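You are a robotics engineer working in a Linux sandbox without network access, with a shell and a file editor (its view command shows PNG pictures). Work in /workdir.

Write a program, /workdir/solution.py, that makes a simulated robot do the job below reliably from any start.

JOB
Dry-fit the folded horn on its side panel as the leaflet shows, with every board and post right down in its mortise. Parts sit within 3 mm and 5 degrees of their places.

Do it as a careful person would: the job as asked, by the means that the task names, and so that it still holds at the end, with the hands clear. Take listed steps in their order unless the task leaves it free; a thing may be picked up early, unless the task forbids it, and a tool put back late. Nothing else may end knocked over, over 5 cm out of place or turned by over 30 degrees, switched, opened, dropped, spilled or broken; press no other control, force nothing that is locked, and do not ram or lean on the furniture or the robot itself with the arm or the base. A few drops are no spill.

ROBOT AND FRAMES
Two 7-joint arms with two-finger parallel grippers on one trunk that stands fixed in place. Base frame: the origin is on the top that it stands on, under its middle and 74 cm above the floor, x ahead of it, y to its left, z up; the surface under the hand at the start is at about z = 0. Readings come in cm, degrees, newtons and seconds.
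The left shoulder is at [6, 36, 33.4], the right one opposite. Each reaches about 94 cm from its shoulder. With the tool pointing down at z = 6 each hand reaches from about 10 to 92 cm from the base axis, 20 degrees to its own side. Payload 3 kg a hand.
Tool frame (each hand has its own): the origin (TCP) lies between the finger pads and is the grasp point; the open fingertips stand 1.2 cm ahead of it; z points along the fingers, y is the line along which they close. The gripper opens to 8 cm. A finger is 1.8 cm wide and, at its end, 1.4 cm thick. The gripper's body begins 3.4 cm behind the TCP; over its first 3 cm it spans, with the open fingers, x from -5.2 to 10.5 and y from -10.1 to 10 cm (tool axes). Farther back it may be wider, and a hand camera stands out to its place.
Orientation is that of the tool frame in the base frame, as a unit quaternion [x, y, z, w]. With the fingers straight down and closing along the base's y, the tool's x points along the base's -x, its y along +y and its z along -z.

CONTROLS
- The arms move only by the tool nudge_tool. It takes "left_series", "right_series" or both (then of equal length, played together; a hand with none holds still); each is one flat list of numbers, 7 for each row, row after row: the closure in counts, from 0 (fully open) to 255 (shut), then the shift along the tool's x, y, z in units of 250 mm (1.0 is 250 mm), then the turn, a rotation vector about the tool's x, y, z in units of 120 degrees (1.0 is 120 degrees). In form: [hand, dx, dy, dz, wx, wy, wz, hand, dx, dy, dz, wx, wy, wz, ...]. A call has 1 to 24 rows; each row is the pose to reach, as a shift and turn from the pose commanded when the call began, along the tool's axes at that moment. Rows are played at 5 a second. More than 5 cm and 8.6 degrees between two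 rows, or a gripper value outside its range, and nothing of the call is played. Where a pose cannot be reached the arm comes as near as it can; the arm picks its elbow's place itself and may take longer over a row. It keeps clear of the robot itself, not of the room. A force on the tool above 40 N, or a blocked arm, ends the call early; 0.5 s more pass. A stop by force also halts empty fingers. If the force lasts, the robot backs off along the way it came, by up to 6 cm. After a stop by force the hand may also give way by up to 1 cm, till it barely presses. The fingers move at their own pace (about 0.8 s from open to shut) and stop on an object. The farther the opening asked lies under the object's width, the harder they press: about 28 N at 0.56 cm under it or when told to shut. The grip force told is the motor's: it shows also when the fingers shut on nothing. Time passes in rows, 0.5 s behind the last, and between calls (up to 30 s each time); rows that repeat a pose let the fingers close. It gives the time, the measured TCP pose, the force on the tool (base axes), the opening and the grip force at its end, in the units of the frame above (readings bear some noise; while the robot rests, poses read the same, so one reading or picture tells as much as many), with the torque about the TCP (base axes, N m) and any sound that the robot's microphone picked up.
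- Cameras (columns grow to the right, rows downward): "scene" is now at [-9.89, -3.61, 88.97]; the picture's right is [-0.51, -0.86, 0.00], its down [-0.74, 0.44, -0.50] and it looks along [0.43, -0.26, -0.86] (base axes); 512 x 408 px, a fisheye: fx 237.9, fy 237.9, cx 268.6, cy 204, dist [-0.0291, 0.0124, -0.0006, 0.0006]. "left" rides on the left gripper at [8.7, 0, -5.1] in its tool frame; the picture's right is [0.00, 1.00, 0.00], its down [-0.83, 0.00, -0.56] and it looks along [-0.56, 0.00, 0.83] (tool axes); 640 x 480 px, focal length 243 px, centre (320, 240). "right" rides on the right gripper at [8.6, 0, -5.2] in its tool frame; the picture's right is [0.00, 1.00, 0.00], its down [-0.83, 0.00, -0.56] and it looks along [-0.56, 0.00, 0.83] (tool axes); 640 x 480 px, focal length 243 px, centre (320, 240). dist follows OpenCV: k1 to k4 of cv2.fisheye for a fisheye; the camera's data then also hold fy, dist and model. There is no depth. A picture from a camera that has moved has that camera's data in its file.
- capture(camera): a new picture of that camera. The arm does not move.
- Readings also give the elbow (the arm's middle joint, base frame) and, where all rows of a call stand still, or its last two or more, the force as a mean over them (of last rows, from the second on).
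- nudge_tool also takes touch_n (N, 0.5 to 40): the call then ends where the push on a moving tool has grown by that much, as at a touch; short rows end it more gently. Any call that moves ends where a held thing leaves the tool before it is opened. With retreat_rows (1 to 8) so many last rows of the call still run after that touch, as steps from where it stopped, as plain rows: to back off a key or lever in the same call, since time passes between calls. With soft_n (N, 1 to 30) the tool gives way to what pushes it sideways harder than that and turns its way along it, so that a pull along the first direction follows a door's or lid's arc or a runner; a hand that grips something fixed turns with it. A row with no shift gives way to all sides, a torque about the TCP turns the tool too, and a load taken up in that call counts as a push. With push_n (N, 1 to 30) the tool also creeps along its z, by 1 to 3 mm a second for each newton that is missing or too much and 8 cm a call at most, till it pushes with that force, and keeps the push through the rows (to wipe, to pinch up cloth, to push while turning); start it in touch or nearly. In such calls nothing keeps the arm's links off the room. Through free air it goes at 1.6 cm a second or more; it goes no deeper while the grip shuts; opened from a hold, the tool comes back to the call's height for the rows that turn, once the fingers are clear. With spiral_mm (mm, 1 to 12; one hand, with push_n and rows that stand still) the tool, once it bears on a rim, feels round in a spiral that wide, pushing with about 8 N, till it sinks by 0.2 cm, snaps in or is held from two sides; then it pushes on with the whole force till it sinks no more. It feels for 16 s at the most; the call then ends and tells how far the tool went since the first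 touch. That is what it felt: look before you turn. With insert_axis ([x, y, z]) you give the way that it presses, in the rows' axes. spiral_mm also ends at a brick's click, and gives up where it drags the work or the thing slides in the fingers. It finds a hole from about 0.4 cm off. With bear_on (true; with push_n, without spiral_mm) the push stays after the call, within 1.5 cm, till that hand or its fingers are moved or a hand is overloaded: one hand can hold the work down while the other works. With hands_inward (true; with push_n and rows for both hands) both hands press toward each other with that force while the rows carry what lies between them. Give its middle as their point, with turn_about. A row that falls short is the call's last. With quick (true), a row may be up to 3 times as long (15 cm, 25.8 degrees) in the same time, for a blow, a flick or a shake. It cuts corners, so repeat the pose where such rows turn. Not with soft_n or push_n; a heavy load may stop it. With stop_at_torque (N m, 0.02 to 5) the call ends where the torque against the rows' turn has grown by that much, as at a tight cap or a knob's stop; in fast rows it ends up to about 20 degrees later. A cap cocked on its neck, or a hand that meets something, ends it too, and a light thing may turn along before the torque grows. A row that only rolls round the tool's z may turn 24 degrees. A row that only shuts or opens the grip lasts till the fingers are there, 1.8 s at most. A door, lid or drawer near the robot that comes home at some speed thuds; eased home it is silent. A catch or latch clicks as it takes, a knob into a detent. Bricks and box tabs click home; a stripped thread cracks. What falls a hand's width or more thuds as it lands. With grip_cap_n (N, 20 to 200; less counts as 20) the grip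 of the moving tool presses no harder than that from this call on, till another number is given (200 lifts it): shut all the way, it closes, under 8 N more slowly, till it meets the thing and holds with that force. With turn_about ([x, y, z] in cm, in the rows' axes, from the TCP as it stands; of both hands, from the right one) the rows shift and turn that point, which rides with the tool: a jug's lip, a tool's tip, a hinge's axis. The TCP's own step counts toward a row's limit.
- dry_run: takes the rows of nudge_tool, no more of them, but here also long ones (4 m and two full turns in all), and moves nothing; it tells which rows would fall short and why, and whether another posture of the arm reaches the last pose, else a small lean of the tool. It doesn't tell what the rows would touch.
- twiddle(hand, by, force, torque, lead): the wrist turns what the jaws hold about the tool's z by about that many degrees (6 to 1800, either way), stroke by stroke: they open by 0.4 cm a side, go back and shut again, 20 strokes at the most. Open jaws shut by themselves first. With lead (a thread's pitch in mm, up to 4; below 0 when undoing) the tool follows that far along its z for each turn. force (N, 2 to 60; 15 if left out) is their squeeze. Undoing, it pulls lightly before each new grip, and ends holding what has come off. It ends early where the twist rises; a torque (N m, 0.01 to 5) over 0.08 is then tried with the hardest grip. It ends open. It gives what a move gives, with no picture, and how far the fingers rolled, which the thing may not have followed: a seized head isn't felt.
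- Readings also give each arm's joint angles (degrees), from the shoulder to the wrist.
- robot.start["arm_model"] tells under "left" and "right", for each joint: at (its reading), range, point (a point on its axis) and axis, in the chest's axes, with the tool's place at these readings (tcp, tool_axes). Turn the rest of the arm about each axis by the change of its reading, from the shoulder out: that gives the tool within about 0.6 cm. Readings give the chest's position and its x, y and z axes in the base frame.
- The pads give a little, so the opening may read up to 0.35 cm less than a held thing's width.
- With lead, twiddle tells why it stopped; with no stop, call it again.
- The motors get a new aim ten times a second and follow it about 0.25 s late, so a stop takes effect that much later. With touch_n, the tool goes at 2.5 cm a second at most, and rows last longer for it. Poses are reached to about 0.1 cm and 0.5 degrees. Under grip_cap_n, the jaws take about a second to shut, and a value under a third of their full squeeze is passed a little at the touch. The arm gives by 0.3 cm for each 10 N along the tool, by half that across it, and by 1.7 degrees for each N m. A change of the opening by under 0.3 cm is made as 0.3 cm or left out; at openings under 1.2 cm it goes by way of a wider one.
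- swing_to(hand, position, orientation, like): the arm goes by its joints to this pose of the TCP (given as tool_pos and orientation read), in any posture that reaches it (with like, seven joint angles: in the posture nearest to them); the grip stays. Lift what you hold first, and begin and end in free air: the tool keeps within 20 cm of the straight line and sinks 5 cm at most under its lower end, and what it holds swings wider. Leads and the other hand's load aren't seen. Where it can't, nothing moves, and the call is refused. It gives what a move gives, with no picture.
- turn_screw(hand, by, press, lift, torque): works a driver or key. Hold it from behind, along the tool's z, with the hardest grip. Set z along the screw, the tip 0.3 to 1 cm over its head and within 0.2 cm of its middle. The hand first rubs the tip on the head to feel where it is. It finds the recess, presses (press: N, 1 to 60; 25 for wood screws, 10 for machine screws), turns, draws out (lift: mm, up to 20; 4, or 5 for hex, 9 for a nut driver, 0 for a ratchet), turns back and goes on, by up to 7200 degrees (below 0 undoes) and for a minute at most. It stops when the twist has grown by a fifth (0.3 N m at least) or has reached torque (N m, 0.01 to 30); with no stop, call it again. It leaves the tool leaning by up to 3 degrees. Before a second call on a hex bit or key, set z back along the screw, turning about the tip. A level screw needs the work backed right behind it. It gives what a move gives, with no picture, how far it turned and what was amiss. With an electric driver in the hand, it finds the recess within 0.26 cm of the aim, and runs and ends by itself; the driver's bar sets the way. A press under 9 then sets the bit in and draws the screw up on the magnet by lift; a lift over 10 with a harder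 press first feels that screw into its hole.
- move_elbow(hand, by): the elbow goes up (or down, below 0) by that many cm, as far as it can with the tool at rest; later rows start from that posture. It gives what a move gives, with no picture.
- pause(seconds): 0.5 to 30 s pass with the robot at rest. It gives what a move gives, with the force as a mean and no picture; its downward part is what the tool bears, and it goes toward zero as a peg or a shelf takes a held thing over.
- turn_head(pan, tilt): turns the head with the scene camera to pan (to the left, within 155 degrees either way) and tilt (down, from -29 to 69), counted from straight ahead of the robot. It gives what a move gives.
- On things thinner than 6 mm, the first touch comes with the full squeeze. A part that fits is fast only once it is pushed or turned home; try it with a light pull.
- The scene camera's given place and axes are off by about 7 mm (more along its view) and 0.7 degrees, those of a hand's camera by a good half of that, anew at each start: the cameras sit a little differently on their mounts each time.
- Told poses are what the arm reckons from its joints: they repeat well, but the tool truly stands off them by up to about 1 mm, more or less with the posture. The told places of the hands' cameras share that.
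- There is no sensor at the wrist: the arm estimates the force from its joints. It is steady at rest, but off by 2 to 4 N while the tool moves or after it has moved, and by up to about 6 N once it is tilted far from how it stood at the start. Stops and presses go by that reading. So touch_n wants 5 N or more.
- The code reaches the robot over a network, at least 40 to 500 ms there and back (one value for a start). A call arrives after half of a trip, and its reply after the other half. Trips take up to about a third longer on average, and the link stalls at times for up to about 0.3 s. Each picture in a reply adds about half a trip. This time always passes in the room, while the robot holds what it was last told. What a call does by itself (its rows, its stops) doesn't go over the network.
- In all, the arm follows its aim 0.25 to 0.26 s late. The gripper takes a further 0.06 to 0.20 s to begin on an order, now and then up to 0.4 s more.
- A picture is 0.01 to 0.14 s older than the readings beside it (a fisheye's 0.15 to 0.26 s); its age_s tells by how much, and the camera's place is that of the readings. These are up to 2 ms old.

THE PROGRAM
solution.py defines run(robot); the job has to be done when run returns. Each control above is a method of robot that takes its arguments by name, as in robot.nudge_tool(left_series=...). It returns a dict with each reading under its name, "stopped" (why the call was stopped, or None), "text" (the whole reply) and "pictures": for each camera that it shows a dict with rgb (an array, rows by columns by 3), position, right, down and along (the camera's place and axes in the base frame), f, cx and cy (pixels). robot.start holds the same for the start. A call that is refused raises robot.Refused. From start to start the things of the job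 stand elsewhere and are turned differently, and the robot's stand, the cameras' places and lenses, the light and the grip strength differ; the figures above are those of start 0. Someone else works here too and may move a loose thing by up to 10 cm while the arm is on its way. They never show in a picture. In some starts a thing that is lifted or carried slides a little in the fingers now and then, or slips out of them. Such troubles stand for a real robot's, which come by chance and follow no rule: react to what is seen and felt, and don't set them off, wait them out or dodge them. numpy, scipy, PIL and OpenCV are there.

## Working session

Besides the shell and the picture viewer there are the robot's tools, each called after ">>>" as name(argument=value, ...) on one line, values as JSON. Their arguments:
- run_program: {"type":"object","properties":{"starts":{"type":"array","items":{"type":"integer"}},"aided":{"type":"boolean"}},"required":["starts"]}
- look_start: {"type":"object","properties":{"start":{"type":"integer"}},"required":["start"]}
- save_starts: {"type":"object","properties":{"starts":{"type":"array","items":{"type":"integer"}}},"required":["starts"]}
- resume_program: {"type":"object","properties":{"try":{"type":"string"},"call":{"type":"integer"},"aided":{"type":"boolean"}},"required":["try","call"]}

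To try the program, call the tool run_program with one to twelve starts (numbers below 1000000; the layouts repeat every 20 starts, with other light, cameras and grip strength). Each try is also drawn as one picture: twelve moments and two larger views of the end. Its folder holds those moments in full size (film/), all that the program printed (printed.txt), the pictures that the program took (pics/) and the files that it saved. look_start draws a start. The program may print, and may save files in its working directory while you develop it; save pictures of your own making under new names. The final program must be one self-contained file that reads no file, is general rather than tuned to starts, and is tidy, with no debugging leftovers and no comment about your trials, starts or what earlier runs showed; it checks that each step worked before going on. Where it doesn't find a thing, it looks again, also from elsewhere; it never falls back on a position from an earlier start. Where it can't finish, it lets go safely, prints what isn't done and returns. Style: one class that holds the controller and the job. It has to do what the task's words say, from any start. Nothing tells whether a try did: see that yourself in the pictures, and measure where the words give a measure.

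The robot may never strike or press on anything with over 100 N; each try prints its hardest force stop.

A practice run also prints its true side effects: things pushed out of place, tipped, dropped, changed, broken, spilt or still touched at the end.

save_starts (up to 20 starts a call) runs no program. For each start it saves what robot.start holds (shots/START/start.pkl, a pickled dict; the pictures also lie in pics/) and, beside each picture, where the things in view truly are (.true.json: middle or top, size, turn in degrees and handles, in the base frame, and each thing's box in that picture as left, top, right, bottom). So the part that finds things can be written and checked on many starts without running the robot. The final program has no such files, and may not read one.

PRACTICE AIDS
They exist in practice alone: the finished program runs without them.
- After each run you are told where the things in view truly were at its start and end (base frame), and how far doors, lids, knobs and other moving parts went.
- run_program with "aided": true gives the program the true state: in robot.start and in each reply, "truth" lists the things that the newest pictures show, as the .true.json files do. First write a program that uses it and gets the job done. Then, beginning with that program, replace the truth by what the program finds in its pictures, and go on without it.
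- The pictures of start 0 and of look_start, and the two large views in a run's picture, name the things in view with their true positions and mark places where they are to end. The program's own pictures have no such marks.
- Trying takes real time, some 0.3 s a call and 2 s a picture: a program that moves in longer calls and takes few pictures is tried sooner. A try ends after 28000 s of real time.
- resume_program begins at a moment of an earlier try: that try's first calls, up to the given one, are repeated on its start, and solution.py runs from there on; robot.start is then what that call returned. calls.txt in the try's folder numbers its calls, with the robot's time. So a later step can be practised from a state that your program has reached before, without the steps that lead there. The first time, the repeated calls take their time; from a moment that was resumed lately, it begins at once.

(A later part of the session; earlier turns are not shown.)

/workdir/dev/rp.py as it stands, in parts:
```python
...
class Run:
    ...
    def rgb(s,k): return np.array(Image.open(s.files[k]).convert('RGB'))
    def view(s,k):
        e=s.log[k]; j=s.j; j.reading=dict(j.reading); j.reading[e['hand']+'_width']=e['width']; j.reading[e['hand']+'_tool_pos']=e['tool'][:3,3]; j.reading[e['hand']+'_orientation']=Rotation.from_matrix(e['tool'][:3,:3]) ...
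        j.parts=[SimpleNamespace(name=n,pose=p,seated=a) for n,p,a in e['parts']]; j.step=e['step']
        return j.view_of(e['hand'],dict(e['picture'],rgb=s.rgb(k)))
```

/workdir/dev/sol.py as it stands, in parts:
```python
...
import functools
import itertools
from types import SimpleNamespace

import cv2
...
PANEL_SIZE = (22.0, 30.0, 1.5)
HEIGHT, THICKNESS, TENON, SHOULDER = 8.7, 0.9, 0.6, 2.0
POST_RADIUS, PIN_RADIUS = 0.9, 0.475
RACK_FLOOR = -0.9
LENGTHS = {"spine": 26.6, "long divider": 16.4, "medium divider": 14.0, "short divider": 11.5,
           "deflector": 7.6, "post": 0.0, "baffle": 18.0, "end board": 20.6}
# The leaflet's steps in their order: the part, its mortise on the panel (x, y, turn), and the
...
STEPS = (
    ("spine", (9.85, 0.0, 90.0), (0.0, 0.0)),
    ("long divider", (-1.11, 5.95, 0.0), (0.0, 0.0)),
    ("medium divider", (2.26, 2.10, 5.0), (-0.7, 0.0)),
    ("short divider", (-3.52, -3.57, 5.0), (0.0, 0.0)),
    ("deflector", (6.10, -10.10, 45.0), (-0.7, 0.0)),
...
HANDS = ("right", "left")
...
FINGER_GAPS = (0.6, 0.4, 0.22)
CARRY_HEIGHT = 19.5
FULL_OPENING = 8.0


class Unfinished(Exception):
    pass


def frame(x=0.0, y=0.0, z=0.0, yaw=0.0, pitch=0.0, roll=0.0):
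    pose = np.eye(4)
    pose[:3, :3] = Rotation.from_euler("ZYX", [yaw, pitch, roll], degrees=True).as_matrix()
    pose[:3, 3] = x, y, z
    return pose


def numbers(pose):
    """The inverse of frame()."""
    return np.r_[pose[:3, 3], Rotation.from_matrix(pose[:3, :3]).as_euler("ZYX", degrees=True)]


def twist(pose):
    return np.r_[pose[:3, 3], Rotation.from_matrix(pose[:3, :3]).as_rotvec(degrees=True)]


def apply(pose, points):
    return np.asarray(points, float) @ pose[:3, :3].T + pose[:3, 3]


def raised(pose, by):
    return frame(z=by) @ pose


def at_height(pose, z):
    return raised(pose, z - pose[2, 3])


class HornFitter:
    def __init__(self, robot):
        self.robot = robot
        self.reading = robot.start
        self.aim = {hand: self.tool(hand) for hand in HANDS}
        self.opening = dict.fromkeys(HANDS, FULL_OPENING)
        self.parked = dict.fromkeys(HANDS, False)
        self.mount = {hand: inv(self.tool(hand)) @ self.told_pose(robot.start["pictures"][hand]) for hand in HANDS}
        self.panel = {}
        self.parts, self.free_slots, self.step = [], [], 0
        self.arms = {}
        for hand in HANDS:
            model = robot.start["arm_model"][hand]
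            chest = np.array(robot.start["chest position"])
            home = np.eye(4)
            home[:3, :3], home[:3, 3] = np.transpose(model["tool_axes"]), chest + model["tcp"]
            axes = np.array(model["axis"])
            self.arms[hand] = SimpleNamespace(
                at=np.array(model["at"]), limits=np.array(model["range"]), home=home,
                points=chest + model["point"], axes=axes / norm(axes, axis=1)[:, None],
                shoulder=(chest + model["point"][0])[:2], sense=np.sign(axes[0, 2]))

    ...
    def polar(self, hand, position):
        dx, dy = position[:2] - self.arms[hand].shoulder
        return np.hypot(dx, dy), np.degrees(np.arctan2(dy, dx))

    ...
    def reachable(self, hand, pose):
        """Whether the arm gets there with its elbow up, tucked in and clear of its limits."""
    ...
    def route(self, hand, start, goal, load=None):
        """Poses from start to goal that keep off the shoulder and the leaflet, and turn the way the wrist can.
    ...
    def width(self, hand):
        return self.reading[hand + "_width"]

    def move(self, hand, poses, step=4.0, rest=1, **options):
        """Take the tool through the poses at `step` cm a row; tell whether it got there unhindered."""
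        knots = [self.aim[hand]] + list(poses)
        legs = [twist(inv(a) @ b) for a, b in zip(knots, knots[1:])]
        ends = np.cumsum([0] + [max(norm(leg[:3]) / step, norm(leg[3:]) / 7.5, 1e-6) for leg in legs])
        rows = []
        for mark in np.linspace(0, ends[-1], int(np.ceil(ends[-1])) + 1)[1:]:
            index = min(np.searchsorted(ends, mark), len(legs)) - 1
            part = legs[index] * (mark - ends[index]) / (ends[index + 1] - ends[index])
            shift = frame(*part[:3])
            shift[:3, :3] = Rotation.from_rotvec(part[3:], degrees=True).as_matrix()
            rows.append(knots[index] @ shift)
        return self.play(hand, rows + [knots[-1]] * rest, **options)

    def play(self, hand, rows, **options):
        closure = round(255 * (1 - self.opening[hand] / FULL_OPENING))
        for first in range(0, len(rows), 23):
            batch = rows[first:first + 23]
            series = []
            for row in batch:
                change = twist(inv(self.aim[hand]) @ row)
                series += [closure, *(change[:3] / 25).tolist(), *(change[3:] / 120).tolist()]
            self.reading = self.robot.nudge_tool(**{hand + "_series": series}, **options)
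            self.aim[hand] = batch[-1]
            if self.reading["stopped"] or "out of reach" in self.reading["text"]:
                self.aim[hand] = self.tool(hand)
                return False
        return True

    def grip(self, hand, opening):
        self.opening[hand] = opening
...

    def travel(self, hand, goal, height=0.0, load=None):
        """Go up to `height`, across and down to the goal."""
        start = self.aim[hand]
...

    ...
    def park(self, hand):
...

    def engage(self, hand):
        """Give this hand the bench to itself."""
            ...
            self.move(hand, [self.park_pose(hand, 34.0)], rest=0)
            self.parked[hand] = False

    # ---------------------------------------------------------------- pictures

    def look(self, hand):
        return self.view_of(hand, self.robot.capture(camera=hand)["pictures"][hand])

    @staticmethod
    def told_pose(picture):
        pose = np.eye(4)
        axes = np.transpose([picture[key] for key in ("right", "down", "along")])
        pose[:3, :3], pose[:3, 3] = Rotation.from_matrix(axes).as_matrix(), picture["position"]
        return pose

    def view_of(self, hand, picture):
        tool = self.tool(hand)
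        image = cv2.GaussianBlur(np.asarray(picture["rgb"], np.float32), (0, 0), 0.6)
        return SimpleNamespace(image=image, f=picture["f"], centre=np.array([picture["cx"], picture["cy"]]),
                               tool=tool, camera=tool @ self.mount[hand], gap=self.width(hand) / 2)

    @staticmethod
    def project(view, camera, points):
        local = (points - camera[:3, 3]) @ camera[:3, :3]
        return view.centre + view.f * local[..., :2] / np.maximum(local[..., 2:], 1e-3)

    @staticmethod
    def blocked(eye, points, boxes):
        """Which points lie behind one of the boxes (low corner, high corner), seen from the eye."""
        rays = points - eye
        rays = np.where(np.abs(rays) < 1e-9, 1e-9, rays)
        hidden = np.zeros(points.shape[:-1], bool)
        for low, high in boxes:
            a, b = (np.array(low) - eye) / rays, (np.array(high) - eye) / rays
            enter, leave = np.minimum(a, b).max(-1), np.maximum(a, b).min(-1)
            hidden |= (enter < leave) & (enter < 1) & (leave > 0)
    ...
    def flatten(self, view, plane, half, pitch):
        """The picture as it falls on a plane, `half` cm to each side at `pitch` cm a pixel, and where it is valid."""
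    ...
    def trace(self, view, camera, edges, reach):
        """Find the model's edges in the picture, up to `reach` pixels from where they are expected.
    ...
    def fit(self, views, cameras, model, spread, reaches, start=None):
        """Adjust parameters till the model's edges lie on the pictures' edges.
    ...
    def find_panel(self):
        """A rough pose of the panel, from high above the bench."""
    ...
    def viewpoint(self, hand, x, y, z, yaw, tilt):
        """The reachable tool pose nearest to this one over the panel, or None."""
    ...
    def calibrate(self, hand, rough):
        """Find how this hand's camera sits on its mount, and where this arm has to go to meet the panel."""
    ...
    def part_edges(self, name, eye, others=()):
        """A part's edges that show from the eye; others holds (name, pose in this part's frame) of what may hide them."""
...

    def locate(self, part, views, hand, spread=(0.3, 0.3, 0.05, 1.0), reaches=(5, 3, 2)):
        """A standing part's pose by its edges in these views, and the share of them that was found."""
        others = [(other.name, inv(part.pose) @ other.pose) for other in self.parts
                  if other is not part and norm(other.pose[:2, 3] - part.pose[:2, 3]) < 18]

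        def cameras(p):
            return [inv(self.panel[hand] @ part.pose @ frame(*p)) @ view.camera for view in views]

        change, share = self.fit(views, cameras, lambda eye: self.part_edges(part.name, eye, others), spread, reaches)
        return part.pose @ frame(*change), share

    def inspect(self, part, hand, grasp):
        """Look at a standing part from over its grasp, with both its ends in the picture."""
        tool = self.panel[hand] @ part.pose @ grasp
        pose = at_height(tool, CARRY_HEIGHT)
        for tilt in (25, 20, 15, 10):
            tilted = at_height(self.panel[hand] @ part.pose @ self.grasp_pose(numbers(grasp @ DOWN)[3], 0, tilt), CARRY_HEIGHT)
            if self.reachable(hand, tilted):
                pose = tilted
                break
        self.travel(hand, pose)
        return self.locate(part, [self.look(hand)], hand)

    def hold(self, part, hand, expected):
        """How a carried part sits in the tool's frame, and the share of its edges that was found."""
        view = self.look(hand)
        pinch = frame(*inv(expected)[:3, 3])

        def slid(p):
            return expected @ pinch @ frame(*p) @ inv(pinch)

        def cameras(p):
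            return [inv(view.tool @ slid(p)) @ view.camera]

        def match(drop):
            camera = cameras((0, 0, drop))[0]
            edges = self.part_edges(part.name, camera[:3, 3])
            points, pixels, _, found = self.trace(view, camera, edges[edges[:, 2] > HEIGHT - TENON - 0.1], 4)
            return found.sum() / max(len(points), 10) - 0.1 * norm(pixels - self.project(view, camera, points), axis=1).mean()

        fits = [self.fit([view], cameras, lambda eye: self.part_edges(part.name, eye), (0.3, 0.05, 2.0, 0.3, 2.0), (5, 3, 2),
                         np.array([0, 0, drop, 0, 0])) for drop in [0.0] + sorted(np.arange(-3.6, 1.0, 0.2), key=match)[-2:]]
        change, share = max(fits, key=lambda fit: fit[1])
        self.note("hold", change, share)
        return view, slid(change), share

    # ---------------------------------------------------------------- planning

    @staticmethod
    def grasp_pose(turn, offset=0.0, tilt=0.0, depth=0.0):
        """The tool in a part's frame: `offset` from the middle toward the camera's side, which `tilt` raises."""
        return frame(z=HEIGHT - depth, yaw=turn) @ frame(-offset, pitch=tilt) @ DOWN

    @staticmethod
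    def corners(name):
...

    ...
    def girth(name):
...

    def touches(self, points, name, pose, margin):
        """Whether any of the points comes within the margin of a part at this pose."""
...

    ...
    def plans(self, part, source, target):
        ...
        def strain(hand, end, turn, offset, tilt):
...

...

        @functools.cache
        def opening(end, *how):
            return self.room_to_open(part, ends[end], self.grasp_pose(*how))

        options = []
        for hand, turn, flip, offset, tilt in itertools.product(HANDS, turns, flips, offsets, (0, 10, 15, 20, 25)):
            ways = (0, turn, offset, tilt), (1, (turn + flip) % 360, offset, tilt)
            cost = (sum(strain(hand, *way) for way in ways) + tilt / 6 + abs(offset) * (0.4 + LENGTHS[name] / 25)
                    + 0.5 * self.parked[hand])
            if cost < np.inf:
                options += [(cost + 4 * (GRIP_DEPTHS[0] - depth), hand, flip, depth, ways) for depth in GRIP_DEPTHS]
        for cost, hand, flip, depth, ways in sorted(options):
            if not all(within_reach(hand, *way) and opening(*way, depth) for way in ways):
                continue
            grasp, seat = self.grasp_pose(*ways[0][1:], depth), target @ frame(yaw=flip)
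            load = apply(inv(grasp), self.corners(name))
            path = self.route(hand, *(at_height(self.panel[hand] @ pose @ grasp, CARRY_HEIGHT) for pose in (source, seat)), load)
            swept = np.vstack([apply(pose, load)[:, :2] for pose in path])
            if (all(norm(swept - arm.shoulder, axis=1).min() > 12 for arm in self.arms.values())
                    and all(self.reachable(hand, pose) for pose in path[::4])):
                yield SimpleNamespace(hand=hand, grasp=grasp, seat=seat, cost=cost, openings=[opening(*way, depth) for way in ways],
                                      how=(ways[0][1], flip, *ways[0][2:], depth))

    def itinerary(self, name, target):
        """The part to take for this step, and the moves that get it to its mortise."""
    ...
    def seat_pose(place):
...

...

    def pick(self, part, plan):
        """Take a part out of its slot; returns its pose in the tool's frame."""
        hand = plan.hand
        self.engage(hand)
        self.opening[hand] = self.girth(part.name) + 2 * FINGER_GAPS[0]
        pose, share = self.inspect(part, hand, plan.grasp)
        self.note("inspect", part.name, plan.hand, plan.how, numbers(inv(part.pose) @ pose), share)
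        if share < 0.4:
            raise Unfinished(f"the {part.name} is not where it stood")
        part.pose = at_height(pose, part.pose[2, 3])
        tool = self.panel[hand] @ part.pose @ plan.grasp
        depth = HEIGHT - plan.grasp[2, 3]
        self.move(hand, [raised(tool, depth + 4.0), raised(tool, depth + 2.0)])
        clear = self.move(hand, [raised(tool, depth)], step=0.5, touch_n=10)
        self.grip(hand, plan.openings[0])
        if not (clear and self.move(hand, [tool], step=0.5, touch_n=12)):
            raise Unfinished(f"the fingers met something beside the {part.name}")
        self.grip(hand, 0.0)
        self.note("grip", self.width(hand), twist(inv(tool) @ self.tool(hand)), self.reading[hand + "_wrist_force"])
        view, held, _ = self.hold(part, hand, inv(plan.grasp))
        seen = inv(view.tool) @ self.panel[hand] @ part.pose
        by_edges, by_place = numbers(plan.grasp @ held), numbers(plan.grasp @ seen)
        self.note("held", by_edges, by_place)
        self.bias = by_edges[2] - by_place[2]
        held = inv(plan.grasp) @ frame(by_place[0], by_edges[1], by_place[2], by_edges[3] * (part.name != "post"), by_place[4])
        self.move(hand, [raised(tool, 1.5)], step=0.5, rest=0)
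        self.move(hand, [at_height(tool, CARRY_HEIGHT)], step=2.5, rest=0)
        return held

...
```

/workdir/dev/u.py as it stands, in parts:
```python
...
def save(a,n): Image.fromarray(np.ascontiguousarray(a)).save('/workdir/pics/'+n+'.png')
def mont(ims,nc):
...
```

View /workdir/pics/a.png

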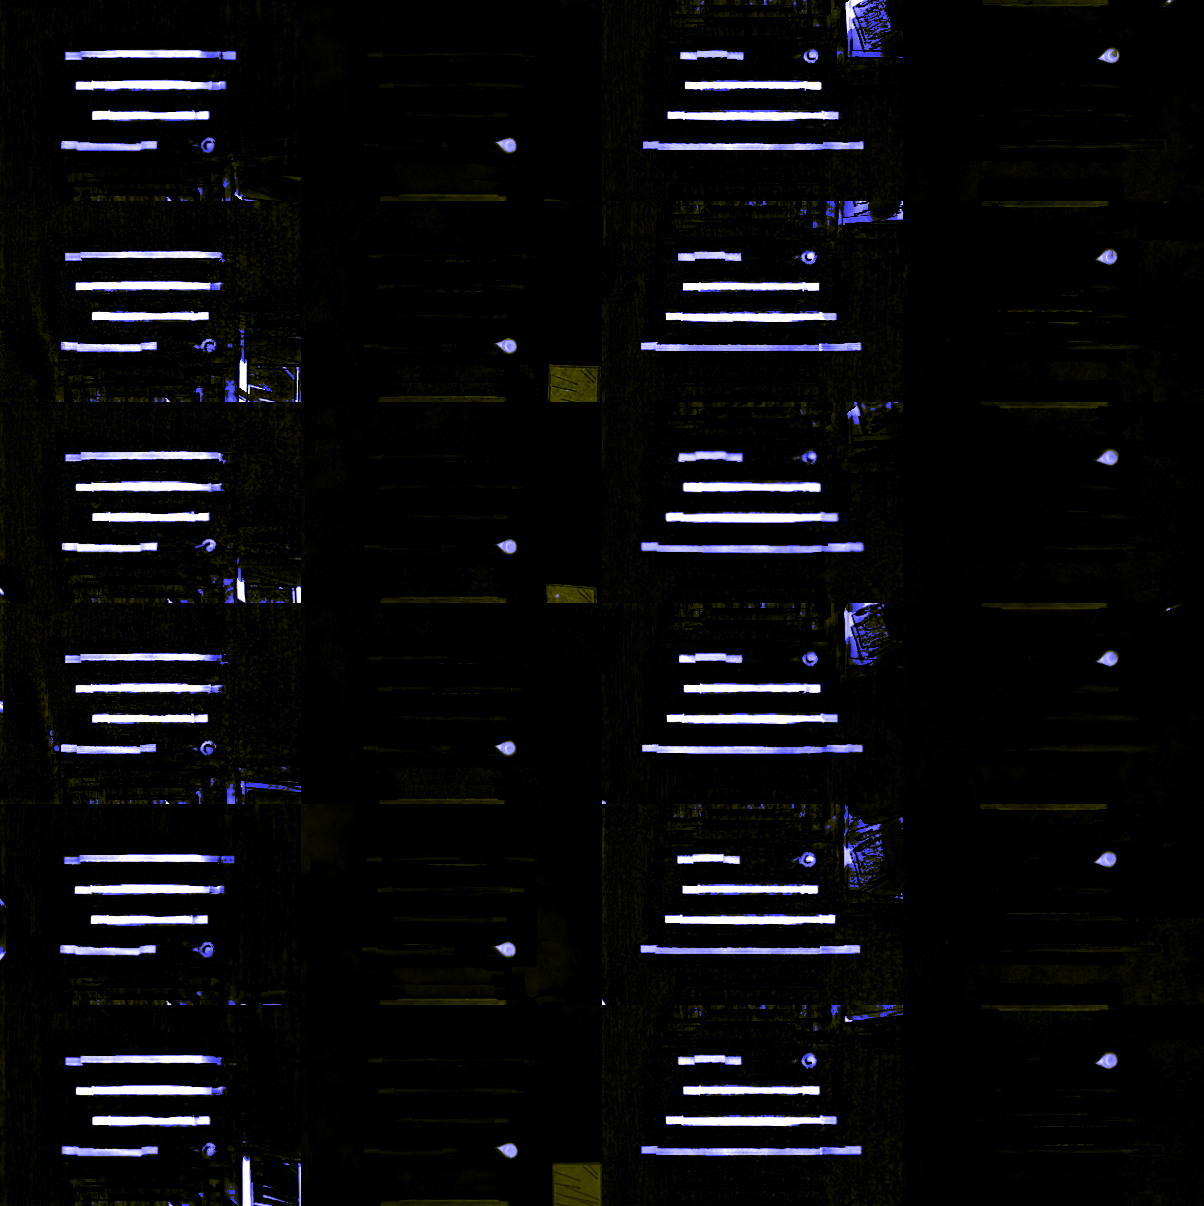

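```bash
cd /workdir/dev; python3 - <<'EOF'
from rp import *
rows=[]
for name in ('010_start3','008_start15','010_start7','008_start2','008_start5','008_start16','010_start4'):
    r=Run(name)
    ks=[k for k in range(1,len(r.log)) if r.log[k]['by']=='itinerary']
    if not ks: continue
    k=ks[0]; h=r.log[k]['hand']; v=r.view(k)
    print(name,k,h,numbers(inv(r.j.panel[h])@v.camera)[:3])
    im,ok=r.j.flatten(v,r.j.panel[h]@frame(0,-29.8+0.45,-0.9+4.35,0,0,-90),(10,5),0.05)
    rows.append(np.clip(im*ok[...,None]*1.5,0,255).astype(np.uint8))
    if len(rows)<3: rows.append(cv2.resize(r.rgb(k)[::-1,::-1],(401,201),interpolation=cv2.INTER_AREA))
save(mont(rows,3),'a')
EOF
```

```text
010_start3 61 right [ -0.115 -16.278  22.296]
008_start15 63 right [  5.624 -18.424  22.557]
010_start7 60 right [  0.165 -16.45   22.222]
008_start5 60 right [  2.897 -16.591  22.215]
008_start16 62 right [ -0.236 -16.321  22.52 ]
010_start4 60 right [  0.172 -16.359  22.232]
```

View /workdir/pics/a.png

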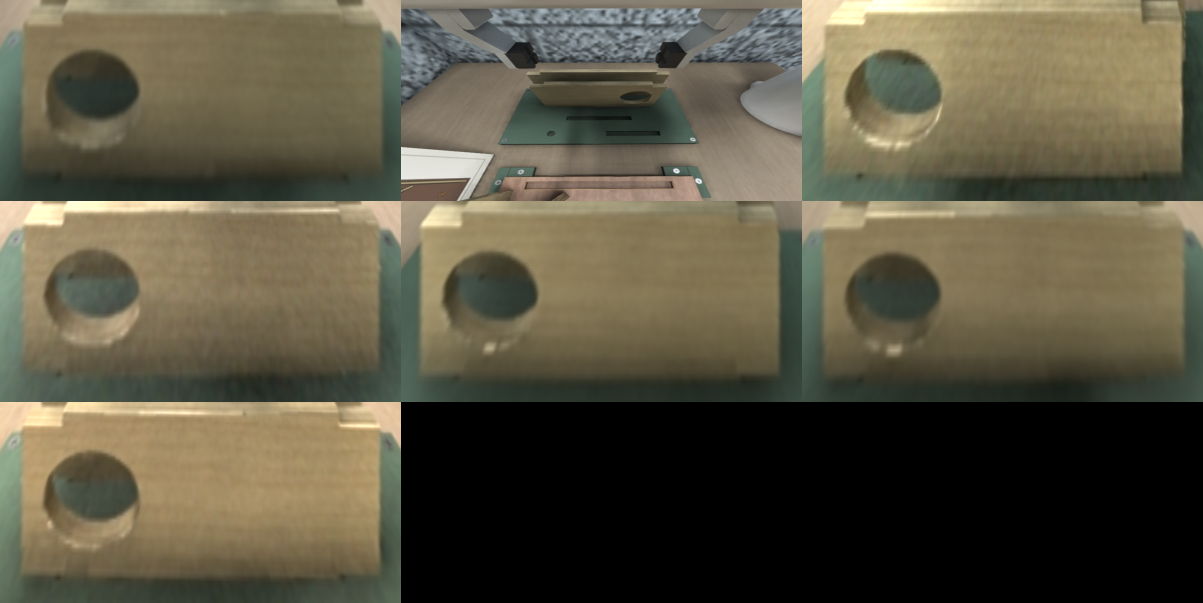

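```bash
cd /workdir; cp dev/sol.py dev/sol_v2.py; python3 - <<'EOF'
s=open('dev/sol.py').read()

s=s.replace('''RACK_FLOOR = -0.9
''','''BAFFLE_HOLE = (5.4, 2.4)
RACK_FLOOR = -0.9
''')
s=s.replace('''class Unfinished(Exception):
    pass
''','''class Unfinished(Exception):
    """The job cannot be brought to its end."""


class Astray(Exception):
    """A part is not where it was taken to be."""
''')
s=s.replace('''        self.parts, self.free_slots, self.step = [], [], 0
''','''        self.parts, self.free_slots, self.step = [], [], 0
        self.load = None
''')

# ---- the parts
a=s.index('    def locate(self'); b=s.index('    # ---------------------------------------------------------------- planning')
s=s[:a]+'''    def locate(self, part, views, hand, spread=(0.3, 0.3, 0.05, 1.0), reaches=(5, 3, 2)):
        """A standing part's pose by its edges in these views, and the share of them that was found."""
        others = [(other.name, inv(part.pose) @ other.pose) for other in self.parts
                  if other is not part and norm(other.pose[:2, 3] - part.pose[:2, 3]) < 18]

        def cameras(p):
            return [inv(self.panel[hand] @ part.pose @ frame(*p)) @ view.camera for view in views]

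        change, share = self.fit(views, cameras, lambda eye: self.part_edges(part.name, eye, others), spread, reaches)
        return part.pose @ frame(*change), share

    def candidates(self, hand, views, x, y):
        """Places around (x, y) where a part may stand: bright bars and orange spots that all views show at the tops' height."""
        half, pitch = np.array([20.0, 14.0]), 0.12
        bars, spots = [], []
        for view in views:
            image, valid = self.flatten(view, self.panel[hand] @ frame(x, y, RACK_FLOOR + HEIGHT - 0.4), half, pitch)
            image = np.log(image + 8)
            bar = cv2.morphologyEx(image[..., :2].mean(2), cv2.MORPH_TOPHAT, cv2.getStructuringElement(cv2.MORPH_ELLIPSE, (15, 15)))
            spot = image[..., 0] - image[..., 2]
            bars.append(np.where(valid, bar, np.inf))
            spots.append(np.where(valid, spot - np.median(spot[valid]), np.inf))
        for cues, threshold in ((bars, 0.1), (spots, 0.22)):
            mask = (np.min(cues, 0) > threshold) & (np.isfinite(cues).sum(0) > 1)
            mask = cv2.morphologyEx(mask.astype(np.uint8), cv2.MORPH_OPEN, np.ones((3, 3), np.uint8))
            for contour in cv2.findContours(mask, cv2.RETR_EXTERNAL, cv2.CHAIN_APPROX_NONE)[0]:
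                points = contour[:, 0] * pitch - half + (x, y)
                axes = np.linalg.svd(points - points.mean(0), full_matrices=False)[2]
                low, high = (points @ axes.T).min(0), (points @ axes.T).max(0)
                (length, width), middle = high - low, (low + high) / 2 @ axes
                pose = frame(*middle, RACK_FLOOR, np.degrees(np.arctan2(axes[0, 1], axes[0, 0])))
                if cues is spots and length < 3.5 and width > 1.2:
                    yield SimpleNamespace(name="post", pose=frame(*middle, RACK_FLOOR))
                for name, full in LENGTHS.items():
                    if cues is bars and name != "post" and width < 1.6 and -1.0 < full - length < 4.5:
                        for shift in {0.0, round((full - length) / 2, 1), round((length - full) / 2, 1)}:
                            yield SimpleNamespace(name=name, pose=pose @ frame(shift))

    def look_around(self, hand, x, y, stations):
        views = []
        for forward, aside, z, tilt in stations:
            pose = self.viewpoint(hand, x + forward, y + aside, z, 0, tilt)
            if pose is not None and self.travel(hand, pose):
                views.append(self.look(hand))
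        return views

    def missing(self):
        return Counter(step[0] for step in STEPS) - Counter(part.name for part in self.parts)

    def survey(self, hand, x, y, stations):
        """Add the missing parts that stand around (x, y) to the known ones."""
        self.engage(hand)
        self.opening[hand] = FULL_OPENING
        views = self.look_around(hand, x, y, stations)
        found = []
        for part in self.candidates(hand, views, x, y) if len(views) > 1 else ():
            if part.name in self.missing():
                part.pose, part.share = self.locate(part, views, hand, (0.3, 0.3, 0.3, 1.0))
                found.append(part)
        for part in sorted(found, key=lambda part: -part.share):
            outline = apply(part.pose, self.corners(part.name) * (1, 1, 0) + (0, 0, HEIGHT / 2))
            if (part.share > 0.4 and part.name in self.missing()
                    and not any(self.touches(outline, other.name, other.pose, 0.2) for other in self.parts)):
                floor = min(FLOORS, key=lambda floor: abs(floor - part.pose[2, 3]))
                self.parts.append(SimpleNamespace(name=part.name, pose=at_height(part.pose, floor), seated=False, faced=False))
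                self.note("found", part.name, numbers(part.pose), part.share)

    def survey_rack(self, hand, stations):
        side = np.sign(self.arms[hand].shoulder[1] - self.panel[hand][1, 3])
        self.survey(hand, 0.0, side * (PANEL_SIZE[1] / 2 + 13), stations)

    def inspect(self, part, hand, turn, spread=(0.3, 0.3, 0.05, 1.0)):
        """Look at a standing part from above, with both its ends in the picture; again from elsewhere if that shows too little."""
        pose, share = part.pose, 0.0
        for tilts, aside in (((25, 20, 15, 10, 0), 0.0), ((15, 25, 0), 3.0), ((15, 25, 0), -3.0)):
            tools = (at_height(self.panel[hand] @ part.pose @ frame(0, aside) @ self.grasp_pose(turn, offset, tilt), CARRY_HEIGHT)
                     for offset in (0, 2, -2, 4, -4) for tilt in tilts)
            tool = next((tool for tool in tools if self.reachable(hand, tool)), None)
            if tool is not None and self.travel(hand, tool):
                pose, share = self.locate(part, [self.look(hand)], hand, spread)
                self.note("inspect", part.name, hand, numbers(inv(part.pose) @ pose), share)
                if share > (0.4 if part.name == "post" else 0.5):
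                    return pose
        raise Astray(part)

    def face_baffle(self, part):
        """Turn the baffle's frame toward its opening, as a look at its face shows it."""
        hand = min(HANDS, key=lambda hand: self.polar(hand, (self.panel[hand] @ part.pose)[:3, 3])[0])
        self.engage(hand)
        self.opening[hand] = FULL_OPENING
        x, y, _, yaw = numbers(part.pose)[:4]
        inward = np.sign(-part.pose[:2, 1] @ (x, y))
        for turn, distance, z in ((90, 5, 17), (60, 5, 17), (120, 5, 17), (90, 8, 20), (30, 7, 18), (150, 7, 18)):
            pose = self.viewpoint(hand, *apply(part.pose, (0, inward * distance, 0))[:2], z, yaw - inward * turn, 0)
            if pose is None or not self.travel(hand, pose):
                continue
            view, patterns = self.look(hand), []
            for end in (BAFFLE_HOLE[0], -BAFFLE_HOLE[0]):
                face = self.panel[hand] @ part.pose @ frame(end, inward * THICKNESS / 2, HEIGHT / 2, roll=90)
                image, valid = self.flatten(view, face, (BAFFLE_HOLE[1],) * 2, 0.1)
                image = np.log(image + 8)
                detail = cv2.GaussianBlur(image, (0, 0), 2) - cv2.GaussianBlur(image, (0, 0), 8)
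                patterns.append(np.abs(detail).mean() if valid.all() else np.nan)
            self.note("baffle", patterns)
            if np.max(patterns) > 2 * np.min(patterns):
                part.pose, part.faced = part.pose @ frame(yaw=180 * np.argmax(patterns)), True
                return
        raise Unfinished("the baffle's opening was not seen")

    def in_hand(self, name, view, expected, spread, drops=()):
        """How a carried part appears in the tool's frame, and the share of its edges that was found."""
        pinch = frame(*inv(expected)[:3, 3])

        def slid(p):
            return expected @ pinch @ frame(*p) @ inv(pinch)

        def cameras(p):
            return [inv(view.tool @ slid(p)) @ view.camera]

        def match(drop):
            camera = cameras((0, 0, drop))[0]
            edges = self.part_edges(name, camera[:3, 3])
            points, pixels, _, found = self.trace(view, camera, edges[edges[:, 2] > HEIGHT - TENON - 0.1], 4)
            return found.sum() / max(len(points), 10) - 0.1 * norm(pixels - self.project(view, camera, points), axis=1).mean()

        fits = [self.fit([view], cameras, lambda eye: self.part_edges(name, eye), spread, (5, 3, 2), np.array([0, 0, drop, 0, 0]))
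                for drop in [0.0] + sorted(drops, key=match)[-3:]]
        change, share = max(fits, key=lambda fit: fit[1] + 0.05 * (fit is fits[0]))
        self.note("in hand", change, share)
        return slid(change), share

'''+s[b:]
s=s.replace('''RACK_FLOOR = -0.9
''','''RACK_FLOOR = -0.9
FLOORS = (-PANEL_SIZE[2], RACK_FLOOR, RACK_FLOOR + TENON, 0.0)
''')
s=s.replace('import itertools\n','import itertools\nfrom collections import Counter\n')
s=s.replace('''FULL_OPENING = 8.0
''','''FULL_OPENING = 8.0
# Where the tool looks down from (ahead, aside, height, tilt): three stations for a first look, and three for a second.
STATIONS = (((2, 0, 25, 25), (4, 6, 22, 25), (2, -6, 22, 20)), ((-3, 0, 27, 10), (7, 4, 26, 25), (-2, -4, 24, 15)))
# Offsets (along, across) at which a tenon is tried in its mortise, one after the other.
TRIALS = ((0, 0), (0.2, 0), (-0.2, 0), (0.4, 0), (-0.4, 0), (0, 0.3), (0, -0.3), (0.6, 0), (-0.6, 0))
''')

# ---- planning: the turn is part of the cost, and of the plan
s=s.replace('''            cost = (sum(strain(hand, *way) for way in ways) + tilt / 6 + abs(offset) * (0.4 + LENGTHS[name] / 25)
                    + 0.5 * self.parked[hand])
''','''            swing = abs((numbers(inv(source) @ target)[3] + flip + 180) % 360 - 180)
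            cost = (sum(strain(hand, *way) for way in ways) + tilt / 6 + abs(offset) * (0.4 + LENGTHS[name] / 25)
                    + swing / 60 + 0.5 * self.parked[hand])
''')
s=s.replace('''                yield SimpleNamespace(hand=hand, grasp=grasp, seat=seat, cost=cost, openings=[opening(*way, depth) for way in ways],
                                      how=(ways[0][1], flip, *ways[0][2:], depth))
''','''                yield SimpleNamespace(hand=hand, grasp=grasp, turn=ways[0][1], depth=depth, seat=seat, cost=cost,
                                      openings=[opening(*way, depth) for way in ways],
                                      how=(ways[0][1], flip, *ways[0][2:], depth))
''')

# ---- handling
a=s.index('    def pick(self')
s=s[:a]+'''    def take(self, part, plan):
        """Close the fingers on a standing part."""
        hand = plan.hand
        self.engage(hand)
        self.opening[hand] = self.girth(part.name) + 2 * FINGER_GAPS[0]
        part.pose = at_height(self.inspect(part, hand, plan.turn), part.pose[2, 3])
        tool = self.panel[hand] @ part.pose @ plan.grasp
        above = raised(tool, plan.depth + 4.0)
        clear = (self.move(hand, [at_height(above, CARRY_HEIGHT), above, raised(above, -2.0)])
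                 and self.move(hand, [raised(tool, plan.depth)], step=0.5, touch_n=10))
        if clear:
            self.grip(hand, plan.openings[0])
            clear = self.move(hand, [tool], step=0.5, touch_n=12)
        if clear:
            self.grip(hand, 0.0)
        if not clear or abs(self.width(hand) - self.girth(part.name)) > 0.25:
            self.withdraw(hand, plan.openings[0])
            raise Astray(part)
        view = self.look(hand)
        felt = inv(view.tool) @ self.panel[hand] @ part.pose
        seen, _ = self.in_hand(part.name, view, felt, (0.05, 0.1, 0.1, 0.5, 0.3))
        _, across, _, yaw = numbers(inv(felt) @ seen)[:4]
        self.load = SimpleNamespace(part=part, hand=hand, seen=seen, pose=felt @ frame(0, across, 0, yaw * (part.name != "post")))

    def check_load(self):
        """See that the part is still in the fingers, and follow it where it has slid or swung."""
        load = self.load
        if self.width(load.hand) < self.girth(load.part.name) / 2:
            self.load = None
            raise Astray(load.part)
        seen, share = self.in_hand(load.part.name, self.look(load.hand), load.seen, (0.04, 0.03, 2.0, 0.2, 3.0), np.arange(-3.6, 1.0, 0.15))
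        pinch = frame(*inv(load.seen)[:3, 3])
        _, _, drop, _, pitch, _ = numbers(inv(pinch) @ inv(load.seen) @ seen @ pinch)
        change = pinch @ frame(z=drop * (abs(drop) > 0.12), pitch=pitch * (abs(pitch) > 1.0)) @ inv(pinch)
        if share > 0.25:
            load.pose, load.seen = load.pose @ change, load.seen @ change
        return pitch

    def bring(self, seat, side):
        """Carry the part over everything else, and down till its foot is just above the seat's rim."""
        load = self.load
        hand, outline = load.hand, apply(load.pose, self.corners(load.part.name))
        aside = frame(*self.panel[hand][:3, :2] @ side)
        start, goal = self.aim[hand], aside @ seat @ inv(load.pose)
        height = self.panel[hand][2, 3] + HEIGHT - TENON + SLIDE_ROOM + (goal[2, 3] - seat[2, 3])
        over_start, over_goal = at_height(start, height), at_height(goal, height)
        self.move(hand, [raised(start, 1.2)], step=0.6, rest=0)
        rows = (self.rows(self.aim[hand], [over_start], 4.8) + [over_start]
                + self.rows(over_start, self.route(hand, over_start, over_goal, outline), 4.8, 8.3) + [over_goal]
                + self.rows(over_goal, [raised(goal, TENON + 3.0)], 4.8))
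        arrived = self.play(hand, rows + rows[-1:])
        for _ in range(3):
            self.check_load()
            if not arrived:
                raise Unfinished(f"the way of the {load.part.name} is blocked")
            tool = seat @ inv(load.pose)
            if self.move(hand, [raised(aside @ tool, TENON + 0.9), raised(tool, TENON + 0.4)], step=0.5, touch_n=12):
                break

    def insert(self, seat):
        """Feel the tenon into its slot and press it home; returns how high its foot came to stand, or None."""
        load = self.load
        hand, way = load.hand, 1
        self.check_load()
        for along, across in TRIALS:
            aim = seat @ frame(way * along, across)
            self.move(hand, [raised(aim @ inv(load.pose), TENON + 0.3)], step=0.3, rest=2)
            lag = 0.7 * numbers(inv(aim) @ self.tool(hand) @ load.pose)
            tool = aim @ frame(-lag[0], -lag[1], 0, -lag[3]) @ inv(load.pose)
            self.move(hand, [raised(tool, TENON + 0.15)])
            self.move(hand, [raised(tool, -0.45)], step=0.15, rest=3, touch_n=22)
            pitch = self.check_load()
            height = (inv(seat) @ self.tool(hand) @ load.pose)[2, 3]
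            self.note("insert", way * along, across, numbers(inv(seat) @ self.tool(hand) @ load.pose), self.reading[hand + "_wrist_force"])
            if height < 0.17:
                return height
            if (along, across) == TRIALS[0] and pitch < 0:
                way = -1
            self.move(hand, [raised(self.tool(hand), TENON + 0.5)], step=0.3)
        return None

    def withdraw(self, hand, opening):
        """Open the fingers where they are and lift them clear."""
        self.move(hand, [self.tool(hand)])
        self.grip(hand, opening)
        self.load = None
        self.move(hand, [raised(self.aim[hand], 4.5)], step=0.6, rest=0)
        self.move(hand, [at_height(self.aim[hand], max(CARRY_HEIGHT, self.aim[hand][2, 3]))], rest=0)

    def transfer(self, part, plan, side):
        """Move a part from where it stands into the plan's slot; one that won't go in is put back."""
        hand = plan.hand
        self.note("plan", part.name, hand, plan.how)
        self.take(part, plan)
        self.bring(self.panel[hand] @ plan.seat, side)
        height = self.insert(self.panel[hand] @ plan.seat)
        if height is None:
            self.bring(self.panel[hand] @ part.pose, (0.0, 0.0))
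            self.insert(self.panel[hand] @ part.pose)
            self.withdraw(hand, plan.openings[0])
            raise Astray(part)
        self.withdraw(hand, plan.openings[1])
        if part.pose[2, 3] == RACK_FLOOR:
            self.free_slots.append(SimpleNamespace(name=part.name, pose=part.pose))
        part.pose = raised(plan.seat, min(height, 0.0))
        error = numbers(inv(part.pose) @ self.inspect(part, hand, plan.turn))
        if np.abs(error[:3]).max() > 0.45:
            raise Astray(part)

    def find_again(self, part):
        """Look for a part that has gone astray, first under the hand that had it, then all over the kit."""
        self.parts = [other for other in self.parts if other is not part]
        hand = HANDS[self.parked[HANDS[0]]]
        x, y, _ = apply(inv(self.panel[hand]), self.aim[hand][:3, 3])
        self.move(hand, [at_height(self.aim[hand], max(CARRY_HEIGHT, self.aim[hand][2, 3]))], step=1.0, touch_n=12)
        self.survey(hand, x, y, STATIONS[0])
        self.find_missing()

    def find_missing(self):
        for stations, hand in itertools.product(STATIONS[::-1], HANDS):
            if self.missing():
                self.survey_rack(hand, stations)
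            if self.missing():
                self.survey(hand, 0.0, 0.0, stations)
        if self.missing():
            raise Unfinished("not found standing: " + ", ".join(self.missing()))

    def do_step(self, name, place, side):
        for _ in range(4):
            try:
                for part in self.parts:
                    if part.name == name == "baffle" and not part.faced:
                        self.face_baffle(part)
                part, plans = self.itinerary(name, self.seat_pose(place))
                for plan in plans:
                    self.transfer(part, plan, side if plan is plans[-1] else (0.0, 0.0))
                part.seated = True
                return
            except Astray as astray:
                self.note("ASTRAY", astray.args[0].name)
                self.find_again(*astray.args)
        raise Unfinished(f"the {name} did not go into its mortise")

    def let_go(self):
        """Set down whatever is still held, and take both hands away."""
        if self.load:
            hand = self.load.hand
            self.move(hand, [at_height(self.aim[hand], 4.0)], step=0.5, touch_n=8)
            self.withdraw(hand, self.girth(self.load.part.name) + 2 * FINGER_GAPS[-1])
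        for hand in HANDS:
            self.park(hand)

    def run(self):
        try:
            rough = self.find_panel()
            for hand in HANDS[::-1] if self.parked[HANDS[0]] else HANDS:
                self.calibrate(hand, rough)
                self.survey_rack(hand, STATIONS[0])
            self.find_missing()
            for self.step, (name, place, side) in enumerate(STEPS):
                self.do_step(name, place, side)
            print("All boards and posts are down in their mortises.")
        except (Unfinished, self.robot.Refused) as trouble:
            print(f"Stopped: {trouble}. Not fitted: {', '.join(step[0] for step in STEPS[self.step:])}.")
        self.let_go()


def run(robot):
    HornFitter(robot).run()
'''
s=s.replace('CARRY_HEIGHT = 19.5\n','CARRY_HEIGHT = 19.5\nSLIDE_ROOM = 3.6\n')
a=s.index('    def move(self'); b=s.index('    def play(self')
s=s[:a]+'''    @staticmethod
    def rows(start, poses, step, turn=7.5):
        """Evenly spaced poses along the way from start through the given ones, `step` cm or `turn` degrees apart at most."""
        knots = [start] + list(poses)
        legs = [twist(inv(a) @ b) for a, b in zip(knots, knots[1:])]
        ends = np.cumsum([0] + [max(norm(leg[:3]) / step, norm(leg[3:]) / turn, 1e-6) for leg in legs])
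        rows = []
        for mark in np.linspace(0, ends[-1], int(np.ceil(ends[-1])) + 1)[1:]:
            index = min(np.searchsorted(ends, mark), len(legs)) - 1
            part = legs[index] * (mark - ends[index]) / (ends[index + 1] - ends[index])
            shift = frame(*part[:3])
            shift[:3, :3] = Rotation.from_rotvec(part[3:], degrees=True).as_matrix()
            rows.append(knots[index] @ shift)
        return rows

    def move(self, hand, poses, step=4.0, rest=1, **options):
        """Take the tool through the poses at `step` cm a row; tell whether it got there unhindered."""
        return self.play(hand, self.rows(self.aim[hand], poses, step) + [poses[-1]] * rest, **options)

'''+s[b:]
open('dev/sol.py','w').write(s)

open('dev/wrap.py','w').write('''

import pickle, sys
np.set_printoptions(suppress=True, precision=2, linewidth=200)
TRUE = {"spine board": "spine", "deflector board": "deflector", "baffle board": "baffle", "beech brace post": "post"}


class Practice(HornFitter):
    def __init__(self, robot):
        self.log, self.count, self.lines = [], 0, []
        super().__init__(robot)

    def note(self, *items):
        line = f"[{self.reading['t']:.0f}s #{self.count}] " + " ".join(str(round(float(i), 2) if isinstance(i, (float, np.floating)) else i) for i in items)
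        self.lines.append(line.replace("np.float64", ""))

    def play(self, hand, rows, **options):
        t = self.reading["t"]
        done = super().play(hand, rows, **options)
        if sys._getframe(1).f_code.co_name == "bring":
            self.note("carry", len(rows), "rows", self.reading["t"] - t, "s")
        if not done:
            self.note("STOP", hand, sys._getframe(2).f_code.co_name, (self.reading["stopped"] or [l for l in self.reading["text"].split("\\n") if "reach" in l][0])[:150])
        if "heard" in self.reading["text"]:
            self.note("SOUND", [l for l in self.reading["text"].split("\\n") if "heard" in l])
        return done

    def look(self, hand):
        reply = self.robot.capture(camera=hand)
        picture = reply["pictures"][hand]
        truth = reply.get("truth", [])
        self.count += 1
        self.log.append(dict(hand=hand, picture={k: v for k, v in picture.items() if k != "rgb"}, width=self.width(hand), truth=truth,
                             mount=self.mount[hand], panel=self.panel.get(hand), step=self.step, by=sys._getframe(1).f_code.co_name,
                             parts=[(p.name, p.pose, p.seated) for p in self.parts], aim=self.aim[hand], tool=self.tool(hand),
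                             load=self.load and (self.load.part.name, self.load.pose, self.load.seen)))
        if self.load and truth:
            want = self.tool(hand) @ self.load.pose @ frame(z=HEIGHT / 2)
            near = [t for t in truth if TRUE.get(t["name"], t["name"]) == self.load.part.name]
            if near:
                t = min(near, key=lambda t: norm(t["centre"] - want[:3, 3]))
                self.note("   truth", apply(inv(want), t["centre"]), t["tilt"])
        return self.view_of(hand, picture)

    def check_load(self):
        before = self.load.pose
        pitch = super().check_load()
        change = numbers(inv(before) @ self.load.pose)
        if np.abs(change).max() > 0.01:
            self.note("SLID" if abs(change[2]) > 0.4 else "moved", self.load.part.name, change)
        return pitch


def run(robot):
    job = Practice(robot)
    try:
        job.run()
    except Exception:
        import traceback
        print(traceback.format_exc()[-900:])
    finally:
        open("notes.txt", "w").write("\\n".join(job.lines))
        for line in [l for l in job.lines if any(k in l for k in ("SLID", "ASTRAY", "left the tool", "reach"))][:6]:
            print(line[:120])
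        pickle.dump(dict(log=job.log, start={k: v for k, v in robot.start.items() if k != "pictures"}, mount=job.mount, panel=job.panel,
                         parts=job.parts, slots=job.free_slots), open("log.pkl", "wb"))
''')
EOF
cat > dev/t_surv.py <<'EOF'
from rp import *
import sys,time
for name in sys.argv[1:]:
    r=Run(name); r.verbose=False; j=r.j; t=time.time(); out=[]
    j.engage=lambda h:None
    parts=[]
    for h in HANDS:
        ks=[k for k in range(1,22) if r.log[k]['by'] in ('survey','look_around') and r.log[k]['hand']==h]
        views=[r.view(k) for k in ks]; j.parts=parts; j.look_around=lambda *a:views
        j.note=lambda *a: out.append(f"{a[1][:3]}({a[2][0]:.2f},{a[2][1]:.1f},{a[2][2]:.1f}){a[3]:.2f}")
        j.survey_rack(h,None); parts=j.parts
    print(name,' '.join(out),dict(j.missing()),round(time.time()-t))
EOF
cd dev; python3 t_surv.py 010_start3 008_start15 010_start7 008_start2 008_start5 008_start16 010_start4 010_start11
```

```text
010_start3 end(0.06,-33.4,-0.8)0.91 med(0.05,-26.2,-0.8)0.90 baf(0.06,-29.8,-0.8)0.88 sho(-4.96,-22.6,-0.8)0.85 pos(7.05,-22.6,-0.9)0.80 spi(0.11,33.4,-0.8)0.93 end(0.09,29.8,-0.8)0.90 lon(0.11,26.2,-0.9)0.89 def(-4.88,22.6,-0.9)0.85 pos(7.12,22.6,-0.9)0.84 {} 3
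008_start15 baf(0.02,-29.8,-0.8)0.93 end(0.02,-33.4,-0.8)0.92 sho(-4.99,-22.6,-0.8)0.92 med(0.02,-26.2,-0.8)0.90 pos(7.02,-22.6,-0.8)0.79 def(-5.14,22.6,-0.8)0.93 end(-0.15,29.8,-0.8)0.93 lon(-0.15,26.2,-0.8)0.92 spi(-0.14,33.4,-0.9)0.91 pos(6.84,22.6,-0.8)0.80 {} 3
010_start7 end(0.05,-33.5,-0.9)0.90 baf(0.07,-29.9,-0.9)0.88 sho(-4.94,-22.7,-0.9)0.87 med(0.08,-26.3,-0.9)0.84 pos(7.11,-22.6,-1.0)0.80 pos(6.97,22.6,-0.9)0.74 def(-5.05,22.6,-0.7)0.74 end(-0.05,29.8,-0.7)0.72 lon(-0.05,26.2,-0.7)0.69 spi(-0.02,33.4,-0.8)0.68 {} 3
008_start2 end(-0.01,-33.4,-0.9)0.93 sho(-5.05,-22.6,-0.9)0.91 baf(-0.01,-29.8,-0.9)0.90 med(-0.02,-26.2,-0.9)0.90 pos(6.98,-22.6,-0.9)0.82 end(-0.01,29.8,-0.8)0.91 spi(-0.01,33.4,-0.9)0.89 lon(-0.01,26.2,-0.8)0.89 def(-5.04,22.6,-0.9)0.87 pos(6.99,22.6,-0.9)0.84 {} 3
008_start5 end(-0.09,-33.4,-0.9)0.91 sho(-5.11,-22.6,-0.8)0.89 baf(-0.10,-29.8,-0.8)0.88 med(-0.10,-26.2,-0.8)0.87 pos(6.90,-22.5,-0.9)0.79 spi(-0.28,33.4,-0.8)0.85 end(-0.29,29.8,-0.8)0.84 lon(-0.28,26.2,-0.8)0.82 pos(6.70,22.6,-0.8)0.79 def(-5.25,22.6,-0.8)0.75 {} 3
008_start16 baf(0.09,-29.8,-0.8)0.86 sho(-4.89,-22.6,-0.8)0.84 med(0.10,-26.2,-0.8)0.80 end(0.11,-33.4,-0.8)0.78 pos(7.13,-22.5,-0.9)0.73 spi(-0.14,33.4,-0.9)0.89 lon(-0.13,26.2,-0.8)0.85 end(-0.13,29.8,-0.8)0.85 pos(6.83,22.6,-0.7)0.84 def(-5.13,22.6,-0.8)0.83 {} 3
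010_start4 end(0.11,-33.4,-1.0)0.91 baf(0.12,-29.8,-0.9)0.91 sho(-4.92,-22.6,-1.0)0.86 med(0.13,-26.2,-1.0)0.85 pos(7.16,-22.6,-1.0)0.84 lon(-0.10,26.2,-0.7)0.79 end(-0.12,29.8,-0.8)0.77 spi(-0.15,33.4,-0.8)0.71 pos(6.86,22.6,-0.8)0.69 def(-5.12,22.6,-0.8)0.69 {} 3
010_start11 end(0.05,-33.4,-0.8)0.93 med(0.05,-26.2,-0.8)0.91 baf(0.05,-29.8,-0.8)0.89 sho(-4.96,-22.6,-0.8)0.86 pos(7.04,-22.6,-0.8)0.79 lon(-0.20,26.1,-0.7)0.87 end(-0.21,29.7,-0.8)0.86 spi(-0.21,33.3,-0.8)0.85 pos(6.76,22.5,-0.7)0.84 def(-5.21,22.5,-0.8)0.83 {} 3
```

```bash
cd /workdir; cat > dev/build.sh <<'EOF'
cd /workdir; python3 - <<'PY'
s=open('dev/sol.py').read()
s=s[:s.index('\n\ndef run(robot):')]
open('solution.py','w').write(s+open('dev/wrap.py').read())
PY
python3 -c "import solution"
EOF
sh dev/build.sh
```

```text
(no output)
```

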